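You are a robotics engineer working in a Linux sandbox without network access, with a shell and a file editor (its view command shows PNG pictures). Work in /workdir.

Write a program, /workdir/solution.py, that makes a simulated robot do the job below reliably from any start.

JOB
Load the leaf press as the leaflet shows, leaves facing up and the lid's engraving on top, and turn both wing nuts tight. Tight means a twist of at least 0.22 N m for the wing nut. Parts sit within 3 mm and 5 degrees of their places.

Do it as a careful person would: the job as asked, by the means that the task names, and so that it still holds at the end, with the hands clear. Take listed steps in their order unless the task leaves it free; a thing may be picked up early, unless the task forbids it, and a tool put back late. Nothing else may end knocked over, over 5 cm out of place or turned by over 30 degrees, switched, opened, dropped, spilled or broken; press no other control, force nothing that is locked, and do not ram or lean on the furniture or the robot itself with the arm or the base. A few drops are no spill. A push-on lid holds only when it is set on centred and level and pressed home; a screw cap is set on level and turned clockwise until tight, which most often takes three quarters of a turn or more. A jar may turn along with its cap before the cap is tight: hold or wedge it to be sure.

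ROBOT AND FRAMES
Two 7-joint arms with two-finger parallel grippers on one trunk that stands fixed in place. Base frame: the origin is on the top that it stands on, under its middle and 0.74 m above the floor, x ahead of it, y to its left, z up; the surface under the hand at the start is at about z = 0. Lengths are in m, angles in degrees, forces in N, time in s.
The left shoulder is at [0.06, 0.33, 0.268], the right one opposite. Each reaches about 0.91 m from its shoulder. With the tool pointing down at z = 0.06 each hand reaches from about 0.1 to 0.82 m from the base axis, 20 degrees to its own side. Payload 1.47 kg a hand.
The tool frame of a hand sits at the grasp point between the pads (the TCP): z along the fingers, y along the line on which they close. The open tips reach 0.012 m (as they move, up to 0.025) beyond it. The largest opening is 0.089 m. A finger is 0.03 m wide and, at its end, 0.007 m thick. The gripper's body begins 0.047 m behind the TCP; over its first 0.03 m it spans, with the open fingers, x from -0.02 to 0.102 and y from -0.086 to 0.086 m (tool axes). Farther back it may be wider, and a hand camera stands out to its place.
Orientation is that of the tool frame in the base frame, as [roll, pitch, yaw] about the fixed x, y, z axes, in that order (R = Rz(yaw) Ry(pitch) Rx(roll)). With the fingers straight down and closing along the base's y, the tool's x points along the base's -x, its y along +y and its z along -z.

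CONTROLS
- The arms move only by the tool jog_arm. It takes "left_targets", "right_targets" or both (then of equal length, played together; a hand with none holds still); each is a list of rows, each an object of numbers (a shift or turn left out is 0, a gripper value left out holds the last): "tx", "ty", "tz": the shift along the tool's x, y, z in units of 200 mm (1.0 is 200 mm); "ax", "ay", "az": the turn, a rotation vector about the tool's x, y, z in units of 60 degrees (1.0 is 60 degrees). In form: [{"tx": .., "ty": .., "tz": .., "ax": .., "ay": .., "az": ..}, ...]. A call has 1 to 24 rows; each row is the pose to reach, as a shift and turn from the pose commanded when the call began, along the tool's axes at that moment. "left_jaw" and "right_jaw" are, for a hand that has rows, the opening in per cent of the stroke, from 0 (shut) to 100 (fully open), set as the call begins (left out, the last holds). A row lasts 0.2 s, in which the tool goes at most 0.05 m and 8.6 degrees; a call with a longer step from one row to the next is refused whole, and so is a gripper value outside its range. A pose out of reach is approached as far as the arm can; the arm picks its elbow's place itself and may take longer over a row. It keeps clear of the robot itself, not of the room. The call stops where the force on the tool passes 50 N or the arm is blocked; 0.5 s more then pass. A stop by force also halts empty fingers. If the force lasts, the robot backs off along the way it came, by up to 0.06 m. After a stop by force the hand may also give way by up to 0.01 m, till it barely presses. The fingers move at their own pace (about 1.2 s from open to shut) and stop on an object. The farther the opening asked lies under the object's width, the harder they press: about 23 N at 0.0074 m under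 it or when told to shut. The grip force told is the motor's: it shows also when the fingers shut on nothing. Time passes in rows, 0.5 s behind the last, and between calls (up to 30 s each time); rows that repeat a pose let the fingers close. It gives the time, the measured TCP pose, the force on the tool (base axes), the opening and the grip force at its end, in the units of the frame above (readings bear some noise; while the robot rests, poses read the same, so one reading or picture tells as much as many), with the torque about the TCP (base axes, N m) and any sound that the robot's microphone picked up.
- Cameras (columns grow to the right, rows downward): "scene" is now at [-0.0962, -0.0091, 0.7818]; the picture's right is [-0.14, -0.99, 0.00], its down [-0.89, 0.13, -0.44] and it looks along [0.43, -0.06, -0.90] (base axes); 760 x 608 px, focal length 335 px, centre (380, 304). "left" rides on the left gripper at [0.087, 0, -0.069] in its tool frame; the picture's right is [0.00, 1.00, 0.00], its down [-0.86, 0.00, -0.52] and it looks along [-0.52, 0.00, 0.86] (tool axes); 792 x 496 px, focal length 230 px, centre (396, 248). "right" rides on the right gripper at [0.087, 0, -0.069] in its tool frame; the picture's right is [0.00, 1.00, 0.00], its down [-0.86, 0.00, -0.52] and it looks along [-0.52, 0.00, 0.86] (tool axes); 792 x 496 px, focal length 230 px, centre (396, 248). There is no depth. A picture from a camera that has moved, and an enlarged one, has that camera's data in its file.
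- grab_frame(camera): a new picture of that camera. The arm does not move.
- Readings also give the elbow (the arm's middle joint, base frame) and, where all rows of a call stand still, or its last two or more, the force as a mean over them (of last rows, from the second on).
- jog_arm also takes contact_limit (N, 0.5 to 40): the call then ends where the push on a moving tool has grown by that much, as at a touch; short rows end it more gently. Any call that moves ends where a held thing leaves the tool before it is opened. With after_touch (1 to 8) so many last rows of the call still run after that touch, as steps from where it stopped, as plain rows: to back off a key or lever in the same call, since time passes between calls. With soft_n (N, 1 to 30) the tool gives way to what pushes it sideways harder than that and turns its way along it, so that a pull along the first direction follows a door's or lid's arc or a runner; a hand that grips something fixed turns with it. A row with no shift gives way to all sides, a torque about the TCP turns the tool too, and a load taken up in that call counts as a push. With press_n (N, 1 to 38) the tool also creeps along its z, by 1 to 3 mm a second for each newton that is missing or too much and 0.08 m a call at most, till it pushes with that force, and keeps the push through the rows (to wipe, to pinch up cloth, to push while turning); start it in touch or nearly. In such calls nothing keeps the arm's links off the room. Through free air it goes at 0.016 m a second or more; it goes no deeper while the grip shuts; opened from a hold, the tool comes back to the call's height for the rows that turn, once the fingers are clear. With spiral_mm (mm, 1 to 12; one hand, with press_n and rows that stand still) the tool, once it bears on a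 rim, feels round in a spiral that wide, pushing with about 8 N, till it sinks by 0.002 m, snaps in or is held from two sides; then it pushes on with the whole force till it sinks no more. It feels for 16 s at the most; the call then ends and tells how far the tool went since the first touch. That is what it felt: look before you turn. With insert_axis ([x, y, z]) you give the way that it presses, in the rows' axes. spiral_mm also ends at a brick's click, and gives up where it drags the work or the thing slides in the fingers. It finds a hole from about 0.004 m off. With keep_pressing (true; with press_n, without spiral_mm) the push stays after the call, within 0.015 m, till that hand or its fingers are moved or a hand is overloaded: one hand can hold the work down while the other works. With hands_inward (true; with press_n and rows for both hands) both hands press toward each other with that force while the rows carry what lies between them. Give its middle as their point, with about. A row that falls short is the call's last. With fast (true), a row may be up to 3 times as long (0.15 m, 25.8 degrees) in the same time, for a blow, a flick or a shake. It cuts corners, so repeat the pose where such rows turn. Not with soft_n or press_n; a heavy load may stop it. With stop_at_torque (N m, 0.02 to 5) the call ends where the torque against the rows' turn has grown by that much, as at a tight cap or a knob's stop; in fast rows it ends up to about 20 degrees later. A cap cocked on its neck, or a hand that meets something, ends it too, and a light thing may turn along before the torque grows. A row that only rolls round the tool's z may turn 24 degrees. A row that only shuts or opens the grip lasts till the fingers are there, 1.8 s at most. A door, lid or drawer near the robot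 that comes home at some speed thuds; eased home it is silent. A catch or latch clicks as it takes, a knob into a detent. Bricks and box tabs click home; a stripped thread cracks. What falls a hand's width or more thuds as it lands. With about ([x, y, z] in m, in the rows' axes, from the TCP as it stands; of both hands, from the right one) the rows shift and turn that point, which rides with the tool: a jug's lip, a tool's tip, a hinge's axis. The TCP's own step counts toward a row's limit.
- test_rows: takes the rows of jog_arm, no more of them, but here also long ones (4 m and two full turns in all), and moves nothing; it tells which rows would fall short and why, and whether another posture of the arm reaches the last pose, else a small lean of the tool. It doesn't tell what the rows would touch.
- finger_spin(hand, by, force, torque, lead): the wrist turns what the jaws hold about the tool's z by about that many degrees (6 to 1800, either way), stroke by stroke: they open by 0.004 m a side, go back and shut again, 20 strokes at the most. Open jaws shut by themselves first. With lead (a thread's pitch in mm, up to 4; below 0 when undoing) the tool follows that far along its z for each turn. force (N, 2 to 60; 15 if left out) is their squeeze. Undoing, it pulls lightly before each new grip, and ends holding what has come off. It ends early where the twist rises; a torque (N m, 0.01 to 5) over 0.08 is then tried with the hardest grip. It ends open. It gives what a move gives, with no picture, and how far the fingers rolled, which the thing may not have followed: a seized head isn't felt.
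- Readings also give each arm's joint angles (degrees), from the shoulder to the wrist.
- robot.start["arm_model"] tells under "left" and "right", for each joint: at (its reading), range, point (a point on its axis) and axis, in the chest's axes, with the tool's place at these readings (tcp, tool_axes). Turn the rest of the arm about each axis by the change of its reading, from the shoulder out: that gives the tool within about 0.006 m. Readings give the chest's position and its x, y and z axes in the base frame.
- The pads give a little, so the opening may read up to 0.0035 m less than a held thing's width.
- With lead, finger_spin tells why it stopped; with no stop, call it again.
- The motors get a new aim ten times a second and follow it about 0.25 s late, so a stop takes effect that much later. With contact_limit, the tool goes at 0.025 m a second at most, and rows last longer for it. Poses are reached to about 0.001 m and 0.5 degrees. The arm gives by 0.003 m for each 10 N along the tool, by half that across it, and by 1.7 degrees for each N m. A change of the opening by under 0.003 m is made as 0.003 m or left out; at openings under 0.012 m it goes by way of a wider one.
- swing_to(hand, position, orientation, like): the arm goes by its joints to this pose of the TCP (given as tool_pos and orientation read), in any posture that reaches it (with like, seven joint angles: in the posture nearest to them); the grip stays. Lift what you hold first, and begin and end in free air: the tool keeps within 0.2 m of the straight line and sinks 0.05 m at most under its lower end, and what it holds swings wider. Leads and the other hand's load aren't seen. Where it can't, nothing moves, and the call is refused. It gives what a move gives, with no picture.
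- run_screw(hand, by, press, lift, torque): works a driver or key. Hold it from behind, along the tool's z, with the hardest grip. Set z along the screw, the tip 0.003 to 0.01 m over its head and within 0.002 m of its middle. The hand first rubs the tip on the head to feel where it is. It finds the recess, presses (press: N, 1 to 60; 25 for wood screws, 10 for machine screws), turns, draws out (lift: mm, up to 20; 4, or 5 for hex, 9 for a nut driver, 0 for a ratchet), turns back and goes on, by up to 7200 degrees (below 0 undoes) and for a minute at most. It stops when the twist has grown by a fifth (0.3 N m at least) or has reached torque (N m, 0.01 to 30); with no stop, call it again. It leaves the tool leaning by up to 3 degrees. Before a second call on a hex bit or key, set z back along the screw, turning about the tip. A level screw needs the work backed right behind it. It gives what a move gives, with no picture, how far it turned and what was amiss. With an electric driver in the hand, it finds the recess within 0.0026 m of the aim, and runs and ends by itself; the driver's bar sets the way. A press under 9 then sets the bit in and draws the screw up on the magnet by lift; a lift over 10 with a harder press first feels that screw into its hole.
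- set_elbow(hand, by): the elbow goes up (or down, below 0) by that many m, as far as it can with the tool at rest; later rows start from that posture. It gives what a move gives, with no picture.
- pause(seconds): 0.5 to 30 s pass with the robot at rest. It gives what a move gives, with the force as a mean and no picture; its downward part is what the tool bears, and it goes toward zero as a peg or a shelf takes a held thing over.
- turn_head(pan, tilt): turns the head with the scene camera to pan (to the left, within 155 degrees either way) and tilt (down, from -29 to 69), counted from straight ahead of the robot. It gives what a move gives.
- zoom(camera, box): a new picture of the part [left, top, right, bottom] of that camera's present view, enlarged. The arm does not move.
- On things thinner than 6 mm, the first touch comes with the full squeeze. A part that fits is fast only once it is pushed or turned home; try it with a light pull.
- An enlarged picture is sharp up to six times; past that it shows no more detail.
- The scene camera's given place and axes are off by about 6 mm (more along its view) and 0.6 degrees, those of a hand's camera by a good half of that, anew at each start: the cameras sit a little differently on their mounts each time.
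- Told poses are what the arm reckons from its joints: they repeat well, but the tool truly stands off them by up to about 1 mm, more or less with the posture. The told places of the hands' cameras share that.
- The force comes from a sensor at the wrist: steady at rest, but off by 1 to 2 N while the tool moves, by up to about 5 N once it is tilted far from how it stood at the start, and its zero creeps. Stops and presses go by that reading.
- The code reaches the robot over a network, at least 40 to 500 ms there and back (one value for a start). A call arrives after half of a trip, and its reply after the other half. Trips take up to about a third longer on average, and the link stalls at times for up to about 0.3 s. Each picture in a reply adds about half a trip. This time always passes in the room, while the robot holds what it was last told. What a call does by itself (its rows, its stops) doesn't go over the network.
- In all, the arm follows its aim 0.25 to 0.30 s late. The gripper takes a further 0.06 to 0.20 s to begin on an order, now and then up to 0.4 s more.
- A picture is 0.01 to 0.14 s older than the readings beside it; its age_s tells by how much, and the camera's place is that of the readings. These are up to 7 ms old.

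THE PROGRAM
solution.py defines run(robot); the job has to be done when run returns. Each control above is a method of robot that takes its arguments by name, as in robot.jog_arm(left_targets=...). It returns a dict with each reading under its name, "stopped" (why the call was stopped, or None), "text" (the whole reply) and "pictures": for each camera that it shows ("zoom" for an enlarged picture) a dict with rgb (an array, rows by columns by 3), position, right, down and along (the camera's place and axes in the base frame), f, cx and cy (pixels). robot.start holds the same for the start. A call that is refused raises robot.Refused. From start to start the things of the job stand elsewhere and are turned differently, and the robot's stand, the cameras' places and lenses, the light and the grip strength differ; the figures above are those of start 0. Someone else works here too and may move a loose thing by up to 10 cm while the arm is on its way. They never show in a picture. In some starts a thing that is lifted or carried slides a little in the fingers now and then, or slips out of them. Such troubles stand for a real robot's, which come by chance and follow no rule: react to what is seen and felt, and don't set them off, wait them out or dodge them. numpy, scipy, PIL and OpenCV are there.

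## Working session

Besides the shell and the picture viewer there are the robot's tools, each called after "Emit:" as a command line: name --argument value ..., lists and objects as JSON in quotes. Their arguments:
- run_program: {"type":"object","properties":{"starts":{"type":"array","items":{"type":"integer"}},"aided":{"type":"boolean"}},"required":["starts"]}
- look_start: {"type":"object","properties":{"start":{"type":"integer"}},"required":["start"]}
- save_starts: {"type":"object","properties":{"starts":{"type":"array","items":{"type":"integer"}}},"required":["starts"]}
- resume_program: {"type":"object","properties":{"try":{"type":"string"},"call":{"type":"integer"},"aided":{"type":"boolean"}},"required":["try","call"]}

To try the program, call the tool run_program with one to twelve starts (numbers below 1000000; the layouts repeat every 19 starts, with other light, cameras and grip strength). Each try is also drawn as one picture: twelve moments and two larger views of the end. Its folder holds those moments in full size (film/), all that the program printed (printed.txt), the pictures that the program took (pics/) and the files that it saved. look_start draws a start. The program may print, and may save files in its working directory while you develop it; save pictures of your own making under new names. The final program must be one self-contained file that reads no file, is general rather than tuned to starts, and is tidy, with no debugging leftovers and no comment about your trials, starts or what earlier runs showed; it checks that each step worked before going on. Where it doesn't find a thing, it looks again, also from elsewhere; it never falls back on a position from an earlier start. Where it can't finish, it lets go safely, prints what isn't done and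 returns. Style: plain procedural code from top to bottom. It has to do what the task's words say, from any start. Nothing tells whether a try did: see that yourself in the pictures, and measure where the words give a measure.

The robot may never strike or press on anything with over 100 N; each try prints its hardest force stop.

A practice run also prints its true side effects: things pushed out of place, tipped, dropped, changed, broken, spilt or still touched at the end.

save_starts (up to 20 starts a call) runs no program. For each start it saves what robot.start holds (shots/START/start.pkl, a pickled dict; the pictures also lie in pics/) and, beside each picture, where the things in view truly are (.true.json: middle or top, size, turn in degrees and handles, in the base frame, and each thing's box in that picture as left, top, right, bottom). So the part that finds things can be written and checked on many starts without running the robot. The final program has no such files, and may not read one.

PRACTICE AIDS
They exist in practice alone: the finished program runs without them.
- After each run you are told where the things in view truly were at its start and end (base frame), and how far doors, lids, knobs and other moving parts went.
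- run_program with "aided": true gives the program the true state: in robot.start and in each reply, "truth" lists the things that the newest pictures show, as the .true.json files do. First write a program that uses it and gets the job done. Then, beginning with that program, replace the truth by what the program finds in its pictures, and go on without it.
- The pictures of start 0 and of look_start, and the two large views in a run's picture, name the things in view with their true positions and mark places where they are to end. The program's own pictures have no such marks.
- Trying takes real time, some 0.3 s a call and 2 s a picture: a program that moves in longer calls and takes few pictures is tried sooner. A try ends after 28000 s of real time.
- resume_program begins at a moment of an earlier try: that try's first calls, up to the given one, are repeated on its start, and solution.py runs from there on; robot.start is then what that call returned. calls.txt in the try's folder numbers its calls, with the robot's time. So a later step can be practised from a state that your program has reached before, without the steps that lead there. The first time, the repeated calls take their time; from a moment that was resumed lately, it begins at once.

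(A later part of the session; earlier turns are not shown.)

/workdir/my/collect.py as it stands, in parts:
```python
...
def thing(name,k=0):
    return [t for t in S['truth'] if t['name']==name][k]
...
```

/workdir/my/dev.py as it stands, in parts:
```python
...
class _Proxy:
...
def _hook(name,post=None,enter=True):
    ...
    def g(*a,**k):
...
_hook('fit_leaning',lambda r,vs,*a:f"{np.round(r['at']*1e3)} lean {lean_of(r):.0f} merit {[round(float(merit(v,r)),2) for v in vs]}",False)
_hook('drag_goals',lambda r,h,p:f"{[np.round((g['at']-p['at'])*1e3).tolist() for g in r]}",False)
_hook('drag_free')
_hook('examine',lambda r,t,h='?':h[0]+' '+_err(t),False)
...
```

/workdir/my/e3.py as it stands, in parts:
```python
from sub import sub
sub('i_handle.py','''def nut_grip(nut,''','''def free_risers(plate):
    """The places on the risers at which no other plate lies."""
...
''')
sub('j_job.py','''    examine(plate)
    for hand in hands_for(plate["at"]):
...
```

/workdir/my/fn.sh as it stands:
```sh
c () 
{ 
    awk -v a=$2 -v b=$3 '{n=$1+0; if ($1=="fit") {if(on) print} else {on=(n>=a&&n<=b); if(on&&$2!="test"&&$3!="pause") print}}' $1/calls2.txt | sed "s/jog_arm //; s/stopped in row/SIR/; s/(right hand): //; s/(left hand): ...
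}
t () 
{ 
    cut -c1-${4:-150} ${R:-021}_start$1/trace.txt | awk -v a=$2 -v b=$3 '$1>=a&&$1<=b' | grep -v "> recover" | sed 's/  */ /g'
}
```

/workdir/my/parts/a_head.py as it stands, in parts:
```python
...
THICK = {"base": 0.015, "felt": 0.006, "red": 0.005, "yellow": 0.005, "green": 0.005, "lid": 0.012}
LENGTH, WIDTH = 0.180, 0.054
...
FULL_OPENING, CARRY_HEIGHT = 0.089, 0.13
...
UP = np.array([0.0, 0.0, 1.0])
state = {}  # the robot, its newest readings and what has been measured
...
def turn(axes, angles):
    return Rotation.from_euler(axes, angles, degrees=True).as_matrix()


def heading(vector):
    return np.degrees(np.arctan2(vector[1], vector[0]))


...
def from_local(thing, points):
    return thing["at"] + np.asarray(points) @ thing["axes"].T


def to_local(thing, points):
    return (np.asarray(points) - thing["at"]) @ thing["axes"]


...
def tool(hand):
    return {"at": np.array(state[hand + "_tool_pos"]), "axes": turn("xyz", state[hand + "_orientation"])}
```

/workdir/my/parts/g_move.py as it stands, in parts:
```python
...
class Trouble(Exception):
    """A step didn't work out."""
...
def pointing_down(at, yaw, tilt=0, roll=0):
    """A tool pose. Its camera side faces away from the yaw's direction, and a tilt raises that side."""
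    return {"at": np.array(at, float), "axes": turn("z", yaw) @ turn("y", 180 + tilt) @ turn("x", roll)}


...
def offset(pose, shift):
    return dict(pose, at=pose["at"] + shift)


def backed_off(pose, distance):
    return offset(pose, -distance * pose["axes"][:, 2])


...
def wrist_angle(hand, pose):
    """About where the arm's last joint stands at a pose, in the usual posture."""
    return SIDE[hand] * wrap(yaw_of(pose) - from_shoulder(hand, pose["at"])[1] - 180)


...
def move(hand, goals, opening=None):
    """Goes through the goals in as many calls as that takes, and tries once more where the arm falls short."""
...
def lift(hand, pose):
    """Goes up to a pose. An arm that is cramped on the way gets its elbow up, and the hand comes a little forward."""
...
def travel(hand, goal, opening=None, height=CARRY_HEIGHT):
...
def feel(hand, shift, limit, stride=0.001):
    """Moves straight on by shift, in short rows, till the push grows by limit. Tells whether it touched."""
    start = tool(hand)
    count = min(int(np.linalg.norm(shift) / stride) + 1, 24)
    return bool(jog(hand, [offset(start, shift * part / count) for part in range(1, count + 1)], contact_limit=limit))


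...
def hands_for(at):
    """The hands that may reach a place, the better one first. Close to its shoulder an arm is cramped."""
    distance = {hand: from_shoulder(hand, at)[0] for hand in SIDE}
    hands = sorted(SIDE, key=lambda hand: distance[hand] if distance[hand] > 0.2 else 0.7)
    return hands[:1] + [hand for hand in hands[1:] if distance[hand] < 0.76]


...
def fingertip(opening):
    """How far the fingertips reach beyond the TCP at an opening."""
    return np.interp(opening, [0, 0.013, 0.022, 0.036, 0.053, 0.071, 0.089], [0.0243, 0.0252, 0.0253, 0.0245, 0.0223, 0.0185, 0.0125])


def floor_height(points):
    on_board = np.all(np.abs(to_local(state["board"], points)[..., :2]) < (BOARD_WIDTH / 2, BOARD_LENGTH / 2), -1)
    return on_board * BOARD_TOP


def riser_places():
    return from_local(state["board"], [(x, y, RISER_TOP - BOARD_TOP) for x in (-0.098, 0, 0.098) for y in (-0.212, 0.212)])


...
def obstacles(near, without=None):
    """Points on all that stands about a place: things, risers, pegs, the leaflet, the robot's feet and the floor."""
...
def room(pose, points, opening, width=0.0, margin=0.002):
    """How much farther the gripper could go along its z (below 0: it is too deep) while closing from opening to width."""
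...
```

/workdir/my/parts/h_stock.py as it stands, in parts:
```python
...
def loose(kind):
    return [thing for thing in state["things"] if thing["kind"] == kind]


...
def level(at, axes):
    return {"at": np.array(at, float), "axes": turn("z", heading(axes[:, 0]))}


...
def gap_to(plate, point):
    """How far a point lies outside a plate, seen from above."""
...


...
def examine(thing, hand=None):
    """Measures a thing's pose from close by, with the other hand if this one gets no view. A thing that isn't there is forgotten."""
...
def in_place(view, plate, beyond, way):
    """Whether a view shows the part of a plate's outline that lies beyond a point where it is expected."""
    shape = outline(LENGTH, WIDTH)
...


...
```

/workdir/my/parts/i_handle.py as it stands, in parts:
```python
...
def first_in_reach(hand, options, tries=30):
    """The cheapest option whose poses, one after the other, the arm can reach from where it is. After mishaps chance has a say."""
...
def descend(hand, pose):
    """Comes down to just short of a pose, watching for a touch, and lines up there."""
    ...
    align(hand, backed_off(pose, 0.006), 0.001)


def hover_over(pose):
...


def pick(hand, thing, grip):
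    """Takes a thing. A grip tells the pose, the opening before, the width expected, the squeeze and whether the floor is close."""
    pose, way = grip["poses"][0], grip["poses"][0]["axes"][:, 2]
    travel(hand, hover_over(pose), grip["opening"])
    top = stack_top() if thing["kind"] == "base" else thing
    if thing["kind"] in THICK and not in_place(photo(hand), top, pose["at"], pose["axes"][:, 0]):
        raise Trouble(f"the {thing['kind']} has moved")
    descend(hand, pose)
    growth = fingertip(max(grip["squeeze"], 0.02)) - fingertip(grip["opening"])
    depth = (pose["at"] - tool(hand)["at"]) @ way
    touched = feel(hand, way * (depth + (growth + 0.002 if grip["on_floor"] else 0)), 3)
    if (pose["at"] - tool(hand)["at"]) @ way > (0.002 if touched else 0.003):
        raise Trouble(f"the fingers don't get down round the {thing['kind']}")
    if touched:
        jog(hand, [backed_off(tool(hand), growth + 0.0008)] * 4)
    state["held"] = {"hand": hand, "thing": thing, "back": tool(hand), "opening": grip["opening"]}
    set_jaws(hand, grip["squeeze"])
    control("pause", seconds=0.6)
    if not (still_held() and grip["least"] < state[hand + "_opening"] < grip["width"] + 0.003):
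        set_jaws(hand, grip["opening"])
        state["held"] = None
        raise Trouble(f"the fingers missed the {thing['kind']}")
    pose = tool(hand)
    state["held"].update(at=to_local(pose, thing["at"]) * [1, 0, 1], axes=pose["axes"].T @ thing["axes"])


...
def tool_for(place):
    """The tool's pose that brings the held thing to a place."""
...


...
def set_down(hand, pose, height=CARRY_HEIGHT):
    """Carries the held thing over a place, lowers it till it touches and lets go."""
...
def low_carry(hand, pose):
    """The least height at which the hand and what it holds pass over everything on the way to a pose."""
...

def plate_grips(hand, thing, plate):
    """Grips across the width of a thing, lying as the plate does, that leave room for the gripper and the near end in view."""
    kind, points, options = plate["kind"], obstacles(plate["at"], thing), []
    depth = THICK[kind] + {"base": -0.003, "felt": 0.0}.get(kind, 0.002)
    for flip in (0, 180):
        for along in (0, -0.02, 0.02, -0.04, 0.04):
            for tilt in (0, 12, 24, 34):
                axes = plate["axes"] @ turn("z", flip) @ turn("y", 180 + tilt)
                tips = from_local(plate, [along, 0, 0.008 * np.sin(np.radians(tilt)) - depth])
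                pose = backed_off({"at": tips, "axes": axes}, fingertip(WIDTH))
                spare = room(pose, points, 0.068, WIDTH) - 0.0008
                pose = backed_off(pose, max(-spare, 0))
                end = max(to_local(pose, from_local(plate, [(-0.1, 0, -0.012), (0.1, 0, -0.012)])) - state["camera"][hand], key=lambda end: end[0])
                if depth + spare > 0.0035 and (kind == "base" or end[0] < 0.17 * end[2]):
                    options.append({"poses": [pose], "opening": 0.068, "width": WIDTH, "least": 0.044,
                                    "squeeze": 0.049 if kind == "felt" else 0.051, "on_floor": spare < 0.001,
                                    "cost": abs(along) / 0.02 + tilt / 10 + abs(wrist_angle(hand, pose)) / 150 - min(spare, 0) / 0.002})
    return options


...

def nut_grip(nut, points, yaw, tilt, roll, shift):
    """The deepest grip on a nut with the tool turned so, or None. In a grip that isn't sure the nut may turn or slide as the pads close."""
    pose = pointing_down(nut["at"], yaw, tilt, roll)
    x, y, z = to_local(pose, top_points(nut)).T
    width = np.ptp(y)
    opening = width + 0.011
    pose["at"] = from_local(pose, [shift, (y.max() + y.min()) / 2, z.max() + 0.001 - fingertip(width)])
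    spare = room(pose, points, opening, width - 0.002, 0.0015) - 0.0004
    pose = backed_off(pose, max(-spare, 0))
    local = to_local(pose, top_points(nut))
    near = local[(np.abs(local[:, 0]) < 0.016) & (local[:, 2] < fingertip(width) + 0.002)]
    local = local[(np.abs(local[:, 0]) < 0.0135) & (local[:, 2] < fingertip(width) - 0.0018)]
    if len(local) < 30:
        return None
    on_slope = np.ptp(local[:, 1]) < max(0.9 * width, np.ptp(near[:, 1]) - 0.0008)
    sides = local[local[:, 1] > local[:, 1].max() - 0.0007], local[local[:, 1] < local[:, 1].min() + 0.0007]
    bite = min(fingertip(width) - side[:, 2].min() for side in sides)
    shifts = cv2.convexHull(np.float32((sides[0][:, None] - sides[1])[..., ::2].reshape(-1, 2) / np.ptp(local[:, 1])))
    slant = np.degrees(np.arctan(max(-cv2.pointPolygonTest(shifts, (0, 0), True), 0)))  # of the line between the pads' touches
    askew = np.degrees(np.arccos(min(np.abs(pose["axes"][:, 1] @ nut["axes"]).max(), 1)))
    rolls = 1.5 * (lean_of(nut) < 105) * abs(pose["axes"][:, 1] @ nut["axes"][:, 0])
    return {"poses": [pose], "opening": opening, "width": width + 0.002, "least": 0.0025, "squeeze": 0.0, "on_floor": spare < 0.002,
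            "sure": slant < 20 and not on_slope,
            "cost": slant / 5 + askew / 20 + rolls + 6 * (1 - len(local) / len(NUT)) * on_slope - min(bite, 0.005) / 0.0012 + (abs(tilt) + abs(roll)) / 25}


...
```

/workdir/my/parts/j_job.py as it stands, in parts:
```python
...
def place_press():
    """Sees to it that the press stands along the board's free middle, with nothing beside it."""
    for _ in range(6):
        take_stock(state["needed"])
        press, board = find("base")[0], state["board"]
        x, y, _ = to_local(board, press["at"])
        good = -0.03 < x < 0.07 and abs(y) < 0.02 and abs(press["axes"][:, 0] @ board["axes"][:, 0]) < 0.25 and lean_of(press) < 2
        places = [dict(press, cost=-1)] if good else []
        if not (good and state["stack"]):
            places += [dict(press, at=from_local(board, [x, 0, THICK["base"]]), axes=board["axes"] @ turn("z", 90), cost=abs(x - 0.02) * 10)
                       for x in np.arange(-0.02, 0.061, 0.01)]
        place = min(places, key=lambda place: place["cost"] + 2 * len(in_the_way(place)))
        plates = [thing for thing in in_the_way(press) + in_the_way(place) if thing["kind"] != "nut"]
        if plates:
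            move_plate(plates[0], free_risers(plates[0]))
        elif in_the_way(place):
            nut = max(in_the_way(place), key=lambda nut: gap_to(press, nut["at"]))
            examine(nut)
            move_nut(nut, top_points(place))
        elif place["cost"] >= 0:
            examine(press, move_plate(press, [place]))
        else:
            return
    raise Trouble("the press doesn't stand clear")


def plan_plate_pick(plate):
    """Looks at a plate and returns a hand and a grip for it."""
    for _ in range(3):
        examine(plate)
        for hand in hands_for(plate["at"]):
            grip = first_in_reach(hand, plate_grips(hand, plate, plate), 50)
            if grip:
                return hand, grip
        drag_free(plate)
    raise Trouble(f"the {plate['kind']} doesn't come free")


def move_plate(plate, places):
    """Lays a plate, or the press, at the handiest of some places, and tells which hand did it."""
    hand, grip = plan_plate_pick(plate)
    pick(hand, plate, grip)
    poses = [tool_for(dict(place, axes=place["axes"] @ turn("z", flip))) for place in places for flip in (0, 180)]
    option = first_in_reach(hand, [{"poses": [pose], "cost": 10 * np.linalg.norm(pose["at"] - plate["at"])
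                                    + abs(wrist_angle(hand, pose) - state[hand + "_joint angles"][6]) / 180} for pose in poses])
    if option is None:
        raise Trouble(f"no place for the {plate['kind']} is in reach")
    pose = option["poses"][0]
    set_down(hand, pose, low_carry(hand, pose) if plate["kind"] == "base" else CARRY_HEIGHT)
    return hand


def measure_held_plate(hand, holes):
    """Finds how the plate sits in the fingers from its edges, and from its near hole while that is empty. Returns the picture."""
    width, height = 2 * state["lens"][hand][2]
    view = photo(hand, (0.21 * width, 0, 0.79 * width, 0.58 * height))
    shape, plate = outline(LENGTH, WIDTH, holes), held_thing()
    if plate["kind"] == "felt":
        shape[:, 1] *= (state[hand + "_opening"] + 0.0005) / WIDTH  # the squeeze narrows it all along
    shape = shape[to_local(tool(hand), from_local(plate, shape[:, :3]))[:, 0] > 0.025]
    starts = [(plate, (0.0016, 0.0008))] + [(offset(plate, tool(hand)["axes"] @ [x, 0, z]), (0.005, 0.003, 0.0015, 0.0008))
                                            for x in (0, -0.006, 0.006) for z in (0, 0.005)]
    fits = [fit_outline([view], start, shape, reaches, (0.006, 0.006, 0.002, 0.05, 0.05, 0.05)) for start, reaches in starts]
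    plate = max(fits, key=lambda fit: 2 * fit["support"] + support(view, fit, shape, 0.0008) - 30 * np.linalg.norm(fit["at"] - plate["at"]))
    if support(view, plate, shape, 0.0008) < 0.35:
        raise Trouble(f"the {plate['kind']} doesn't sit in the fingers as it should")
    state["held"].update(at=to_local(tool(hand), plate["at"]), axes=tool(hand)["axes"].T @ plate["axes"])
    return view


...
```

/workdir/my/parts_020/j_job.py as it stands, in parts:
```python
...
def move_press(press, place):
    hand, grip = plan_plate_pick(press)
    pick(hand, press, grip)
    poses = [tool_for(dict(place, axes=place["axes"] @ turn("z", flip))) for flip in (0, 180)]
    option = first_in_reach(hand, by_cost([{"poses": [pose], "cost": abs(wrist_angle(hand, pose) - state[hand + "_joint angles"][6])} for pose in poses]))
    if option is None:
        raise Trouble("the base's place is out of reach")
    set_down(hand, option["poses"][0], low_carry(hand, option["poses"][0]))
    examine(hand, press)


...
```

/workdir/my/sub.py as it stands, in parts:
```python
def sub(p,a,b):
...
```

Emit:
resume_program --try "027_start36" --call 169 --aided true

```text
start 36: the program ran to its end; ended at 1013 s after 306 calls; force stops 0; side effects: none; picture: runs/028_start36/film.png
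truly, at the start (base frame, m): press base middle [0.4, -0.261, 0.041], turned -45.0 degrees; felt pad middle [0.443, -0.07, 0.024], turned -89.0 degrees; red leaf blotter middle [0.349, -0.495, 0.024], turned -89.0 degrees; yellow leaf blotter middle [0.247, -0.072, 0.024], turned -89.0 degrees; green leaf blotter middle [0.447, -0.494, 0.024], turned -89.0 degrees; felt pad middle [0.251, -0.496, 0.024], turned -89.0 degrees; press lid middle [0.345, -0.071, 0.027], turned -89.0 degrees; steel washer middle [0.252, -0.258, 0.02], turned -89.0 degrees; steel washer middle [0.252, -0.31, 0.02], turned -89.0 degrees; wing nut middle [0.144, -0.451, 0.007], turned 143.0 degrees; wing nut middle [0.143, -0.515, 0.007], turned -31.0 degrees; letter n block middle [0.4, 0.068, 0.021], turned -84.0 degrees; letter y block middle [0.325, 0.068, 0.021], turned -84.0 degrees; letter o block middle [0.4, 0.13, 0.021], turned -95.0 degrees; green leaf block middle [0.325, 0.13, 0.021], turned -84.0 degrees; letter h block middle [0.25, 0.068, 0.021], turned -95.0 degrees
truly, at the end (base frame, m): press base middle [0.368, -0.281, 0.041], turned -90.0 degrees; felt pad middle [0.443, -0.07, 0.024], turned -89.0 degrees; red leaf blotter middle [0.328, -0.322, 0.025], turned 90.0 degrees; yellow leaf blotter middle [0.247, -0.072, 0.024], turned -89.0 degrees; green leaf blotter middle [0.447, -0.494, 0.024], turned -89.0 degrees; felt pad middle [0.369, -0.281, 0.027], turned 90.0 degrees; press lid middle [0.345, -0.071, 0.027], turned -89.0 degrees; steel washer middle [0.252, -0.258, 0.02], turned -89.0 degrees; steel washer middle [0.252, -0.31, 0.02], turned -89.0 degrees; letter a block middle [0.325, 0.39, 0.021], turned -90.0 degrees; thumb nut middle [0.25, 0.39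, 0.017], turned 90.0 degrees; letter k block middle [0.4, 0.39, 0.021], turned -95.0 degrees; iron chase middle [0.335, 0.26, 0.023], turned -90.0 degrees; locking bar middle [0.207, 0.26, 0.023], turned 0.0 degrees; blue project board middle [0.325, 0.26, 0.005], turned -90.0 degrees; laundry tub middle [0.282, -1.07, 0.043], turned -90.0 degrees
Trying again: the red isn't where it was.
Trying again: the red isn't where it was.
Trying again: the red isn't where it was.
Trying again: the red isn't where it was.
Trying again: the red doesn't come free.
Trying again: neither hand can get at the red.
Trying again: neither hand can get at the red.
Stopped neither hand can get at the red
```

```bash
cd /workdir/runs; . ../my/fn.sh; R=028; t 36 0 9999 170| head -60; grep -n "press_n" -B4 -A2 028_start36/calls2.txt | cut -c1-200 | head -30
```

```text
 169 0.0 > load_layer 2
 177 320.3 !! examine the red isn't where it was
 179 326.9 > load_layer 2
 187 333.1 = sightings red [320, -322, 26]:0.37
 187 333.1 > move_plate red
 202 366.0 = fit_leaning [ 330. -322. 28.] lean 35 merit [1.92, 1.0, 1.97]
 202 366.0 = examine ? red [ 329.8 -322.4 28. ] yaw 90.2 lean 35.1 | err [-1.2 -0.4] yaw 0.2 tilt 35 z [0.009, 0.044]
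 202 366.0 = first_in_reach right none of 0
 202 366.0 = first_in_reach left none of 0
 202 366.0 > drag_free red
 202 366.0 = drag_goals [[-44.0, -0.0, -14.0]]
 221 412.7 = fit_leaning [ 330. -322. 28.] lean 34 merit [1.9, 1.94, 2.0]
 221 412.7 = examine ? red [ 329.7 -322.2 28.2] yaw 90.2 lean 34.3 | err [-1.3 -0.2] yaw 0.2 tilt 34 z [0.009, 0.043]
 221 412.7 = first_in_reach right none of 0
 221 412.7 = first_in_reach left none of 0
 221 412.7 > drag_free red
 221 412.7 = drag_goals [[-44.0, -0.0, -14.0]]
 236 454.1 !! examine the red isn't where it was
 238 460.3 > load_layer 2
 246 466.4 = sightings red [320, -322, 26]:0.39
 246 466.4 > move_plate red
 260 498.5 = fit_leaning [ 329. -322. 28.] lean 34 merit [1.98, 1.99, 1.0]
 260 498.5 = examine ? red [ 329.4 -322. 28.1] yaw 90.3 lean 33.7 | err [-0.6 -0. ] yaw 0.3 tilt 33 z [0.009, 0.043]
 260 498.5 = first_in_reach right none of 0
 260 498.5 = first_in_reach left none of 0
 260 498.5 > drag_free red
 260 498.5 = drag_goals [[-44.0, -0.0, -14.0]]
 281 552.3 = fit_leaning [ 329. -322. 29.] lean 32 merit [2.0, 2.0, 2.0]
 281 552.3 = examine ? red [ 329.1 -322.3 28.5] yaw 90.4 lean 32.4 | err [-0.9 -0.3] yaw 0.4 tilt 33 z [0.009, 0.042]
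 281 552.3 = first_in_reach right none of 0
 281 552.3 = first_in_reach left none of 0
 281 552.3 > drag_free red
 281 552.3 = drag_goals [[-44.0, -0.0, -15.0]]
 297 592.5 !! examine the red isn't where it was
 299 598.4 > load_layer 2
 307 604.4 = sightings red [320, -322, 26]:0.40
 307 604.4 > move_plate red
 321 636.1 = fit_leaning [ 329. -322. 27.] lean 33 merit [1.86, 1.94, 1.12]
 321 636.1 = examine ? red [ 329. -322.1 27.4] yaw 90.4 lean 32.8 | err [-1. -0.1] yaw 0.4 tilt 32 z [0.009, 0.042]
 321 636.1 = first_in_reach right none of 0
 321 636.1 = first_in_reach left none of 0
 321 636.1 > drag_free red
 321 636.1 = drag_goals [[-44.0, -0.0, -13.0]]
 340 682.1 = fit_leaning [ 328. -322. 28.] lean 32 merit [2.0, 1.94, 2.0]
 340 682.1 = examine ? red [ 328.2 -322.4 27.5] yaw 90.3 lean 31.6 | err [-0.8 -0.4] yaw 0.3 tilt 31 z [0.009, 0.041]
 340 682.1 = first_in_reach right none of 0
 340 682.1 = first_in_reach left none of 0
 340 682.1 > drag_free red
 340 682.1 = drag_goals [[-44.0, -0.0, -14.0]]
 355 722.7 !! examine the red isn't where it was
 357 728.6 > load_layer 2
 365 734.7 = sightings red [320, -322, 26]:0.35
 365 734.7 > move_plate red
 380 768.1 = fit_leaning [ 328. -322. 28.] lean 32 merit [2.0, 2.0, 2.0]
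 380 768.1 = examine ? red [ 328. -322.3 27.5] yaw 90.3 lean 31.6 | err [-1. -0.3] yaw 0.3 tilt 31 z [0.009, 0.041]
 380 768.1 = first_in_reach right none of 0
 380 768.1 = first_in_reach left none of 0
 380 768.1 > drag_free red
 380 768.1 = drag_goals [[-44.0, -0.0, -14.0]]
 399 814.5 = fit_leaning [ 327. -322. 27.] lean 31 merit [2.0, 2.0, 2.0]
24-203 test right every row is in reach
25-204 373.6 jog_arm right n9 {'right_jaw': 0.0} [329.8, -322.4, 130.0] [-180.0, -0.2, -90.0] F[-0.1, -0.2, 0.2] T0.0 o0.0 g17.9 J[-1, -33, 3, 164, 2, 49, 90]  
26-205 376.8 jog_arm right n2 {'contact_limit': 6} [329.5, -322.2, 71.7] [-179.9, 0.3, -90.0] F[0.0, -0.1, 0.4] T0.0 o0.0 g18.3 J[-1, -22, 3, 168, 2, 34, 90]  
27-206 380.9 jog_arm right n24 {'contact_limit': 2} [329.7, -322.0, 56.5] [-179.9, 0.3, -90.0] F[0.0, -0.2, 0.4] T0.0 o0.0 g18.4 J[-1, -18, 3, 169, 2, 30, 90] stopped in row 17 (right hand): the force
28:207 386.6 jog_arm right n24 {'press_n': 4} [289.0, -323.2, 33.4] [-179.3, 0.2, -89.8] F[4.0, 0.5, 5.2] T0.05 o0.0 g21.8 J[0, -22, 3, 178, 3, 24, 89]  
29-208 388.4 jog_arm right n5 {} [286.1, -323.0, 127.3] [-179.9, 0.3, -90.0] F[0.0, -0.1, 0.0] T-0.01 o0.0 g18.1 J[-1, -46, 3, 171, 3, 54, 89]  
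30-209 test right every row is in reach
--
40-222 test right every row is in reach
41-223 423.3 jog_arm right n22 {'right_jaw': 0.0} [329.9, -321.7, 130.4] [-179.9, -0.1, -89.7] F[0.1, 0.0, 0.2] T0.0 o0.0 g18.2 J[-1, -33, 3, 164, 2, 49, 90]  
42-224 426.4 jog_arm right n2 {'contact_limit': 6} [329.3, -322.5, 71.0] [179.6, 0.1, -89.7] F[0.1, -0.2, 0.3] T0.01 o0.0 g18.0 J[-1, -22, 3, 168, 2, 34, 90]  
43-225 430.8 jog_arm right n24 {'contact_limit': 2} [329.2, -322.4, 55.4] [179.6, 0.1, -89.7] F[0.1, -0.3, 0.4] T0.0 o0.0 g18.3 J[-1, -18, 3, 169, 2, 30, 90] stopped in row 18 (right hand): the force 
44:226 436.4 jog_arm right n24 {'press_n': 4} [289.4, -322.4, 33.4] [-179.8, 0.0, -89.7] F[3.9, -0.8, 5.0] T0.03 o0.0 g21.6 J[0, -22, 3, 177, 3, 24, 90]  
45-227 438.3 jog_arm right n5 {} [285.9, -323.3, 127.4] [179.6, 0.1, -89.7] F[0.1, -0.3, 0.1] T-0.01 o0.0 g17.9 J[-1, -45, 3, 171, 3, 55, 89]  
46-228 test right every row is in reach
--
70-262 509.5 jog_arm right n24 {'right_jaw': 0.0} [347.2, -316.9, 139.5] [-179.9, 0.2, 54.3] F[0.1, -0.3, 0.4] T-0.01 o0.0 g22.9 J[20, -31, -18, 160, -12, 51, -42]  
71-263 512.1 jog_arm right n9 {'right_jaw': 0.0} [330.1, -321.8, 129.8] [179.8, -0.1, 89.9] F[0.4, -0.1, 0.4] T0.0 o0.0 g22.8 J[24, -36, -24, 164, -18, 51, -74]  
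72-264 515.2 jog_arm right n2 {'contact_limit': 6} [329.0, -322.2, 71.0] [179.9, -0.1, 90.4] F[0.2, -0.1, 0.6] T0.0 o0.0 g22.1 J[25, -24, -28, 168, -19, 35, -75]  
73-265 519.6 jog_arm right n24 {'contact_limit': 2} [329.5, -321.7, 55.8] [179.9, -0.1, 90.4] F[0.0, 0.0, 0.9] T0.0 o0.0 g22.9 J[26, -20, -29, 168, -19, 31, -76] stopped in row 18 (right hand): the fo
74:266 525.2 jog_arm right n24 {'press_n': 4} [288.6, -322.9, 33.4] [179.3, -0.1, 90.5] F[4.4, -0.6, 5.1] T0.02 o0.0 g22.4 J[20, -24, -27, 177, -25, 26, -73]  
75-267 527.0 jog_arm right n5 {} [285.0, -322.9, 126.9] [179.9, -0.1, 90.4] F[0.2, -0.2, 0.3] T-0.01 o0.0 g22.8 J[20, -49, -22, 171, -19, 57, -74]  
76-268 test right every row is in reach
--
88-283 560.2 jog_arm right n14 {'right_jaw': 0.0} [329.3, -323.0, 130.3] [179.9, -0.1, -89.5] F[0.0, -0.4, 0.4] T0.0 o0.0 g22.6 J[-13, -34, 15, 164, 11, 50, 82]  
89-284 563.3 jog_arm right n2 {'contact_limit': 6} [328.1, -322.1, 71.5] [179.9, -0.1, -89.5] F[0.0, -0.4, 0.6] T0.0 o0.0 g22.7 J[-13, -23, 18, 168, 12, 35, 83]  
90-285 565.1 jog_arm right n5 {} [329.1, -322.5, 71.4] [179.9, -0.1, -90.0] F[-0.1, -0.5, 0.5] T0.0 o0.0 g22.5 J[-13, -23, 18, 168, 12, 35, 83]  
91-286 569.4 jog_arm right n24 {'contact_limit': 2} [329.9, -322.6, 55.8] [179.9, -0.1, -90.0] F[-0.2, -0.4, 0.9] T0.0 o0.0 g22.9 J[-14, -19, 18, 168, 11, 30, 84] stopped in row 17 (right hand): the f
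92:287 575.0 jog_arm right n24 {'press_n': 4} [288.0, -321.9, 33.5] [-179.6, -0.1, -90.0] F[2.9, -0.2, 3.6] T-0.01 o0.0 g22.2 J[-10, -23, 17, 177, 16, 25, 82]  
93-288 576.8 jog_arm right n5 {} [284.8, -322.8, 127.9] [-179.9, 0.0, -89.9] F[-0.2, -0.4, 0.1] T-0.01 o0.0 g23.2 J[-10, -48, 14, 171, 12, 56, 82]  
```

```bash
cd /workdir/my; cat > e4.py <<'E'
from sub import sub
s=open('parts/i_handle.py').read()
a=s.index('def plate_grips('); b=s.index('def nut_grip(nut,')
s=s[:a]+'''def plate_grips(hand, plate, points):
    """Grips across a plate's width that leave room for the gripper. A fair one is square, near the middle, and has the near end in view."""
    kind, roll, options = plate["kind"], np.degrees(np.arcsin(plate["axes"][2, 1])), []
    askews = [0] + [angle for angle in (roll, roll - 12 * np.sign(roll)) if abs(roll) > 5 and 0 < angle * np.sign(roll) < 42]
    for askew, flip, along, tilt, gap in product(askews, (0, 180), np.outer((0, 0.02, 0.04, 0.06, 0.073, 0.084), (-1, 1)).flat[1:],
                                                 (0, 12, 24, 34), (0.014, 0.008)):
        frame, sine, cosine = plate["axes"] @ turn("x", -askew), abs(np.sin(np.radians(askew))), np.cos(np.radians(askew))
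        width, depth = WIDTH * cosine + THICK[kind] * sine, (THICK[kind] + {"base": -0.003, "felt": 0.0}.get(kind, 0.002)) * cosine
        drop = WIDTH / 2 * sine - THICK[kind] / 2 * cosine + depth - 0.008 * np.sin(np.radians(tilt))
        tips = from_local(plate, [0, 0, -THICK[kind] / 2]) + frame @ [along, 0, -drop]
        pose = backed_off({"at": tips, "axes": frame @ turn("z", flip) @ turn("y", 180 + tilt)}, fingertip(width))
        spare = room(pose, points, width + gap, width) - 0.0008
        pose = backed_off(pose, max(-spare, 0))
        end = max(to_local(pose, from_local(plate, [(-0.1, 0, -0.012), (0.1, 0, -0.012)])) - state["camera"][hand], key=lambda end: end[0])
        fair = askew == 0 and abs(along) < 0.05 and depth + spare > 0.0035 and (kind == "base" or end[0] < 0.17 * end[2])
        if fair or (kind != "base" and depth + spare > 0.0022):
            options.append({"poses": [pose], "opening": width + gap, "width": width, "least": width - 0.01, "fair": fair,
                            "squeeze": width - (0.005 if kind == "felt" else 0.003), "on_floor": spare < 0.001,
                            "cost": abs(along) / 0.02 + (tilt + abs(askew)) / 10 + abs(wrist_angle(hand, pose)) / 150
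                            - min(spare, 0) / 0.002 + 3 * (gap < 0.01)})
    return options


def free_risers(plate):
    """The places on the risers at which no other plate lies."""
    others = [other for other in state["things"] if other["kind"] in THICK and other is not plate]
    return [dict(plate, at=at + UP * THICK[plate["kind"]], axes=state["board"]["axes"] @ turn("z", 90))
            for at in riser_places() if all(gap_to(other, at) > 0.03 for other in others)]


def pushes(hand, plate):
    """Ways to push a plate by an end, with the fingers shut, till there is room to grip it."""
    points, options = obstacles(plate["at"], plate), []
    x, y, z = to_local(plate, points).T
    for end in (-1, 1):
        way = end * level(plate["at"], plate["axes"])["axes"][:, 0]
        ahead = (end * x > LENGTH / 2) & (np.abs(y) < WIDTH / 2) & (0.002 - THICK[plate["kind"]] < z) & (z < 0.008)
        free = np.min(end * x[ahead & (points[:, 2] > floor_height(points) + 0.002)], initial=0.2) - LENGTH / 2
        length = next((length for length in np.arange(0.012, free - 0.002, 0.008)
                       if any(grip["cost"] < 11 for grip in plate_grips(hand, offset(plate, length * way), points))), None)
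        for across, flip in product((0, -0.01, 0.01, -0.02, 0.02), (90, -90)) if length else ():
            tips = from_local(plate, [-end * LENGTH / 2, across, -THICK[plate["kind"]] + 0.0015]) - 0.011 * way
            start = pointing_down(tips + UP * fingertip(0), heading(way) + flip)
            stroke = way * (length + 0.006)
            if min(room(offset(start, part * stroke), points, 0.0) for part in (0, 0.5, 1)) > 0.0005:
                options.append({"poses": [start, offset(start, stroke)], "shift": length * way,
                                "cost": (length + abs(across)) / 0.02 + abs(wrist_angle(hand, start)) / 150})
    return options


def push_free(plate):
    """Pushes a plate that can't be gripped along its length, to where it can."""
    for hand in hands_for(plate["at"]):
        option = first_in_reach(hand, pushes(hand, plate))
        if option:
            break
    else:
        raise Trouble(f"neither hand can get at the {plate['kind']}")
    start, end = option["poses"]
    travel(hand, hover_over(start), 0.0)
    descend(hand, start)
    feel(hand, start["at"] - tool(hand)["at"], 3)
    for press in loose("base"):
        press["seen_by"] = None
    feel(hand, end["at"] - start["at"], 8, 0.003)
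    plate["at"] = plate["at"] + option["shift"]
    move(hand, [offset(tool(hand), 0.01 * UP - 0.1 * option["shift"])])
    lift(hand, hover_over(tool(hand)))


'''+s[b:]
open('parts/i_handle.py','w').write(s)
sub('i_handle.py','''    if thing["kind"] in THICK and not in_place(''','''    if grip.get("fair") and not in_place(''')
s=open('parts/j_job.py').read()
a=s.index('def plan_plate_pick('); b=s.index('def measure_held_plate(')
s=s[:a]+'''def plan_plate_pick(plate):
    """Looks at a plate and returns a hand and a grip for it, a fair one if there is any."""
    for _ in range(3):
        examine(plate)
        points = obstacles(plate["at"], plate)
        for fair, hand in product((True, False), hands_for(plate["at"])):
            grip = first_in_reach(hand, [grip for grip in plate_grips(hand, plate, points) if grip["fair"] == fair], 50)
            if grip:
                return hand, grip
        push_free(plate)
    raise Trouble(f"the {plate['kind']} doesn't come free")


def move_plate(plate, places, hand, grip):
    """Lays a plate, or the press, at the handiest of some places. One that is held askew is let down with a long edge first."""
    pick(hand, plate, grip)
    poses = []
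    for place, flip in product(places, (0, 180)):
        axes, jaws = place["axes"] @ turn("z", flip), state["held"]["axes"][1]
        poses.append(tool_for(dict(place, axes=axes @ turn("x", -np.degrees(np.arctan(jaws[2] / jaws[1]))))))
    option = first_in_reach(hand, [{"poses": [pose], "cost": 10 * np.linalg.norm(pose["at"] - plate["at"])
                                    + abs(wrist_angle(hand, pose) - state[hand + "_joint angles"][6]) / 180} for pose in poses])
    if option is None:
        raise Trouble(f"no place for the {plate['kind']} is in reach")
    pose = option["poses"][0]
    state["held"]["opening"] = 0.068
    set_down(hand, pose, low_carry(hand, pose) if plate["kind"] == "base" else CARRY_HEIGHT)


'''+s[b:]
open('parts/j_job.py','w').write(s)
sub('j_job.py','''move_plate(plates[0], free_risers(plates[0]))''','''move_plate(plates[0], free_risers(plates[0]), *plan_plate_pick(plates[0]))''')
sub('j_job.py','''            examine(press, move_plate(press, [place]))''','''            hand, grip = plan_plate_pick(press)
            move_plate(press, [place], hand, grip)
            examine(press, hand)''')
sub('j_job.py','''    hand, grip = plan_plate_pick(plate)
    if press["seen_by"] != hand:''','''    hand, grip = plan_plate_pick(plate)
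    if not grip["fair"]:
        move_plate(plate, free_risers(plate), hand, grip)
        hand, grip = plan_plate_pick(plate)
    if not grip["fair"]:
        raise Trouble(f"the {kind} can't be taken by its middle")
    if press["seen_by"] != hand:''')
s=open('dev.py').read()
s=s.replace('''_hook('drag_goals',lambda r,h,p:f"{[np.round((g['at']-p['at'])*1e3).tolist() for g in r]}",False)
_hook('drag_free')''','''_hook('pushes',lambda r,h,p:f"{h} {len(r)} {set(tuple(np.round(g['shift']*1e3).tolist()) for g in r)}",False)
_hook('push_free')
_hook('plan_plate_pick',lambda r,p:'' if r[1]['fair'] and r[1]['cost']<6 else f"{r[0]} fair {r[1]['fair']} cost {r[1]['cost']:.1f} w {r[1]['width']:.3f} o {r[1]['opening']:.3f}",False)''')
open('dev.py','w').write(s)
E
python e4.py; ./build.sh dev.py res.py
```

```text
2010 ../solution.py
```

Emit:
resume_program --try "027_start36" --call 169 --aided true

```text
start 36: the program ran to its end; ended at 790 s after 222 calls; force stops 0; side effects: none; picture: runs/029_start36/film.png
truly, at the start (base frame, m): press base middle [0.4, -0.261, 0.041], turned -45.0 degrees; felt pad middle [0.443, -0.07, 0.024], turned -89.0 degrees; red leaf blotter middle [0.349, -0.495, 0.024], turned -89.0 degrees; yellow leaf blotter middle [0.247, -0.072, 0.024], turned -89.0 degrees; green leaf blotter middle [0.447, -0.494, 0.024], turned -89.0 degrees; felt pad middle [0.251, -0.496, 0.024], turned -89.0 degrees; press lid middle [0.345, -0.071, 0.027], turned -89.0 degrees; steel washer middle [0.252, -0.258, 0.02], turned -89.0 degrees; steel washer middle [0.252, -0.31, 0.02], turned -89.0 degrees; wing nut middle [0.144, -0.451, 0.007], turned 143.0 degrees; wing nut middle [0.143, -0.515, 0.007], turned -31.0 degrees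; letter n block middle [0.4, 0.068, 0.021], turned -84.0 degrees; letter y block middle [0.325, 0.068, 0.021], turned -84.0 degrees; letter o block middle [0.4, 0.13, 0.021], turned -95.0 degrees; green leaf block middle [0.325, 0.13, 0.021], turned -84.0 degrees; letter h block middle [0.25, 0.068, 0.021], turned -95.0 degrees
truly, at the end (base frame, m): press base middle [0.368, -0.281, 0.041], turned -90.0 degrees; felt pad middle [0.443, -0.07, 0.024], turned -89.0 degrees; red leaf blotter middle [0.328, -0.323, 0.025], turned 91.0 degrees; yellow leaf blotter middle [0.247, -0.072, 0.024], turned -89.0 degrees; green leaf blotter middle [0.447, -0.494, 0.024], turned -89.0 degrees; felt pad middle [0.368, -0.281, 0.027], turned 90.0 degrees; press lid middle [0.345, -0.071, 0.027], turned -89.0 degrees; steel washer middle [0.252, -0.258, 0.02], turned -89.0 degrees; steel washer middle [0.252, -0.31, 0.02], turned -89.0 degrees; letter a block middle [0.325, 0.39, 0.021], turned -90.0 degrees; thumb nut middle [0.25, 0.39, 0.017], turned 90.0 degrees; letter k block middle [0.4, 0.39, 0.021], turned -95.0 degrees; iron chase middle [0.335, 0.26, 0.023], turned -90.0 degrees; locking bar middle [0.207, 0.26, 0.023], turned 0.0 degrees; blue project board middle [0.325, 0.26, 0.005], turned -90.0 degrees; laundry tub middle [0.282, -1.07, 0.043], turned -90.0 degrees
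Trying again: the red isn't where it was.
Trying again: the right hand met something on its way down.
Trying again: the fingers missed the red.
Trying again: the fingers missed the red.
Trying again: the fingers missed the red.
Trying again: the fingers missed the red.
Trying again: the right arm was stopped: stopped in row 2 (right hand): the held thing left the tool; the commanded pose is now the measured one.
Stopped the fingers missed the red
```

```bash
cd /workdir/runs; . ../my/fn.sh; R=029; t 36 185 9999 170| grep -v "fit_lean\|first_in\|> load" | head -40; c 029_start36 203 208; c 029_start36 230 242
```

```text
 187 332.9 = sightings red [319, -322, 26]:0.37
 202 365.7 = examine ? red [ 329.7 -322.3 28.1] yaw 90.1 lean 35.1 | err [-1.3 -0.3] yaw 0.1 tilt 35 z [0.009, 0.044]
 203 365.7 = plan_plate_pick right fair False cost 9.1 w 0.054 o 0.068
 203 365.7 > move_plate red right
 206 384.5 !! pick the right hand met something on its way down
 224 419.6 = examine ? red [ 329.7 -322.2 28.7] yaw 90.1 lean 34.9 | err [-1.3 -0.2] yaw 0.1 tilt 35 z [0.009, 0.044]
 225 419.6 = plan_plate_pick right fair False cost 8.9 w 0.047 o 0.061
 225 419.6 > move_plate red right
 231 440.6 STOP stopped in row 1 (right hand): the held thing left the tool; the commanded pose is now the measured one
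 234 444.8 !! pick the fingers missed the red
 253 484.0 = examine ? red [ 330.7 -322.1 28.8] yaw 90.2 lean 36.3 | err [-1.3 -0.1] yaw 0.2 tilt 36 z [0.009, 0.045]
 254 484.0 = plan_plate_pick right fair False cost 8.7 w 0.051 o 0.065
 254 484.0 > move_plate red right
 259 504.0 STOP stopped in row 1 (right hand): the held thing left the tool; the commanded pose is now the measured one
 262 508.2 !! pick the fingers missed the red
 281 547.7 = examine ? red [ 329.7 -321.9 28.3] yaw 90.2 lean 34.5 | err [-1.3 0.1] yaw 0.2 tilt 34 z [0.009, 0.044]
 282 547.7 = plan_plate_pick right fair False cost 8.5 w 0.052 o 0.066
 282 547.7 > move_plate red right
 287 566.8 STOP stopped in row 1 (right hand): the held thing left the tool; the commanded pose is now the measured one
 290 571.0 !! pick the fingers missed the red
 309 610.8 = examine ? red [ 328.4 -322. 28. ] yaw 90.2 lean 32.9 | err [-0.6 -0. ] yaw 0.2 tilt 33 z [0.009, 0.042]
 310 610.8 = plan_plate_pick right fair False cost 8.3 w 0.052 o 0.066
 310 610.8 > move_plate red right
 315 630.0 STOP stopped in row 1 (right hand): the held thing left the tool; the commanded pose is now the measured one
 318 634.2 !! pick the fingers missed the red
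 337 673.9 = examine ? red [ 327.4 -321.7 28. ] yaw 90.2 lean 31.4 | err [-0.6 0.3] yaw 0.2 tilt 32 z [0.009, 0.042]
 338 673.9 = plan_plate_pick right fair False cost 8.3 w 0.053 o 0.067
 338 673.9 > move_plate red right
 344 699.3 STOP stopped in row 1 (right hand): the held thing left the tool; the commanded pose is now the measured one
 346 702.0 = pick r red [74.8 0. 31.9] yaw -90 lean 17 o 0.0517 g 2.0
 348 703.5 STOP stopped in row 2 (right hand): the held thing left the tool; the commanded pose is now the measured one
 348 703.5 !! move_plate the right arm was stopped: stopped in row 2 (right hand): the held thing left the tool; the commanded pose is now the measured one
 362 719.8 = sightings red [318, -322, 26]:0.45
 376 751.6 = examine ? red [ 329.8 -327.8 14. ] yaw 90.2 lean 0.0 | err [ 2.8 -4.8] yaw 0.2 tilt 30 z [0.009, 0.041]
 377 751.6 = plan_plate_pick right fair False cost 5.7 w 0.054 o 0.068
 377 751.6 > move_plate red right
 386 780.4 !! pick the fingers missed the red
 391 789.4 END real 547 cpu 53
204 376.3 right n24 {'right_jaw': 76} [329.9,-405.9,139.1] [-179.5,-0.1,54.0] F[-0.1,-0.1,0.0] T0.01 o0.068 g0.0 J[21,-38,-38,160,-27,56,-48]  
205 379.9 right n14 {'right_jaw': 76} [302.7,-418.1,130.3] [142.3,-19.0,104.3] F[0.0,-0.3,0.2] T0.03 o0.068 g0.2 J[0,-76,-78,175,-42,49,-119]  
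206 384.5 right n3 {cl: 6} [313.7,-408.5,50.7] [142.9,-19.4,104.2] F[-0.1,-0.3,1.9] T0.03 o0.068 g0.1 J[19,-58,-105,175,-58,24,-120] SIR 3 force
207 385.6 right n1 {'right_jaw': 76} [313.7,-408.6,50.8] [142.8,-19.4,104.3] F[-0.1,-0.4,1.9] T0.03 o0.068 g0.0 J[19,-58,-105,175,-58,24,-120]  
208 387.4 right n5 {} [297.3,-421.1,129.5] [142.5,-19.6,104.7] F[0.2,-0.2,-0.2] T0.03 o0.068 g0.0 J[-1,-76,-78,175,-40,51,-121]  
230 438.8 right n4 {} [331.5,-395.3,33.3] [-180.0,-0.3,-89.9] F[0.0,-0.3,0.1] T-0.01 o0.0607 g0.1 J[-25,-11,13,168,6,23,73]  
231 440.6 right n1 {'right_jaw': 49} [331.0,-395.2,33.6] [179.8,-0.3,-89.9] F[-0.1,-0.3,0.0] T0.0 o0.04 g0.1 J[-25,-11,13,168,6,23,73] SIR 1 the held thing left the tool; the 
234 444.8 right n1 {'right_jaw': 68} [331.0,-395.2,33.6] [179.8,-0.3,-89.9] F[0.0,-0.2,0.2] T-0.01 o0.0607 g0.0 J[-25,-11,13,168,6,23,73]  
235 445.8 right n1 {'right_jaw': 68} [331.0,-395.2,33.6] [179.8,-0.3,-89.9] F[-0.1,-0.2,0.2] T0.0 o0.0607 g0.1 J[-25,-11,13,168,6,23,73]  
236 447.6 right n5 {} [330.9,-394.4,129.7] [179.8,-0.3,-89.9] F[0.2,-0.2,0.2] T0.0 o0.0607 g0.1 J[-23,-31,11,162,7,49,71]  
237 449.0 right n3 {} [330.4,-395.6,150.7] [179.9,-0.3,-89.9] F[0.3,-0.2,0.3] T0.01 o0.0607 g0.0 J[-24,-34,10,160,7,53,71]  
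238 454.6 right n24 {} [254.7,-764.3,293.3] [179.8,-0.1,82.8] F[0.2,-0.4,0.2] T-0.01 o0.0607 g0.0 J[-4,-1,-61,107,-1,74,-148]  
239 456.2 right n4 {} [250.0,-779.6,299.4] [-179.7,0.0,89.7] F[0.2,-0.2,0.1] T0.0 o0.0607 g0.1 J[-6,4,-62,103,3,75,-159]  
240 458.0 swing_to right n0 {} [249.8,-779.7,299.5] [-179.8,0.1,90.1] F[0.2,-0.2,0.3] T0.0 o0.0607 g0.1 J[34,-23,-88,102,-24,80,-139]  
242 462.8 right n18 {} [294.1,-322.5,190.4] [-179.7,-0.2,-0.1] F[0.2,-0.1,0.4] T0.0 o0.0607 g0.0 J[2,-49,0,162,0,67,2]  
```

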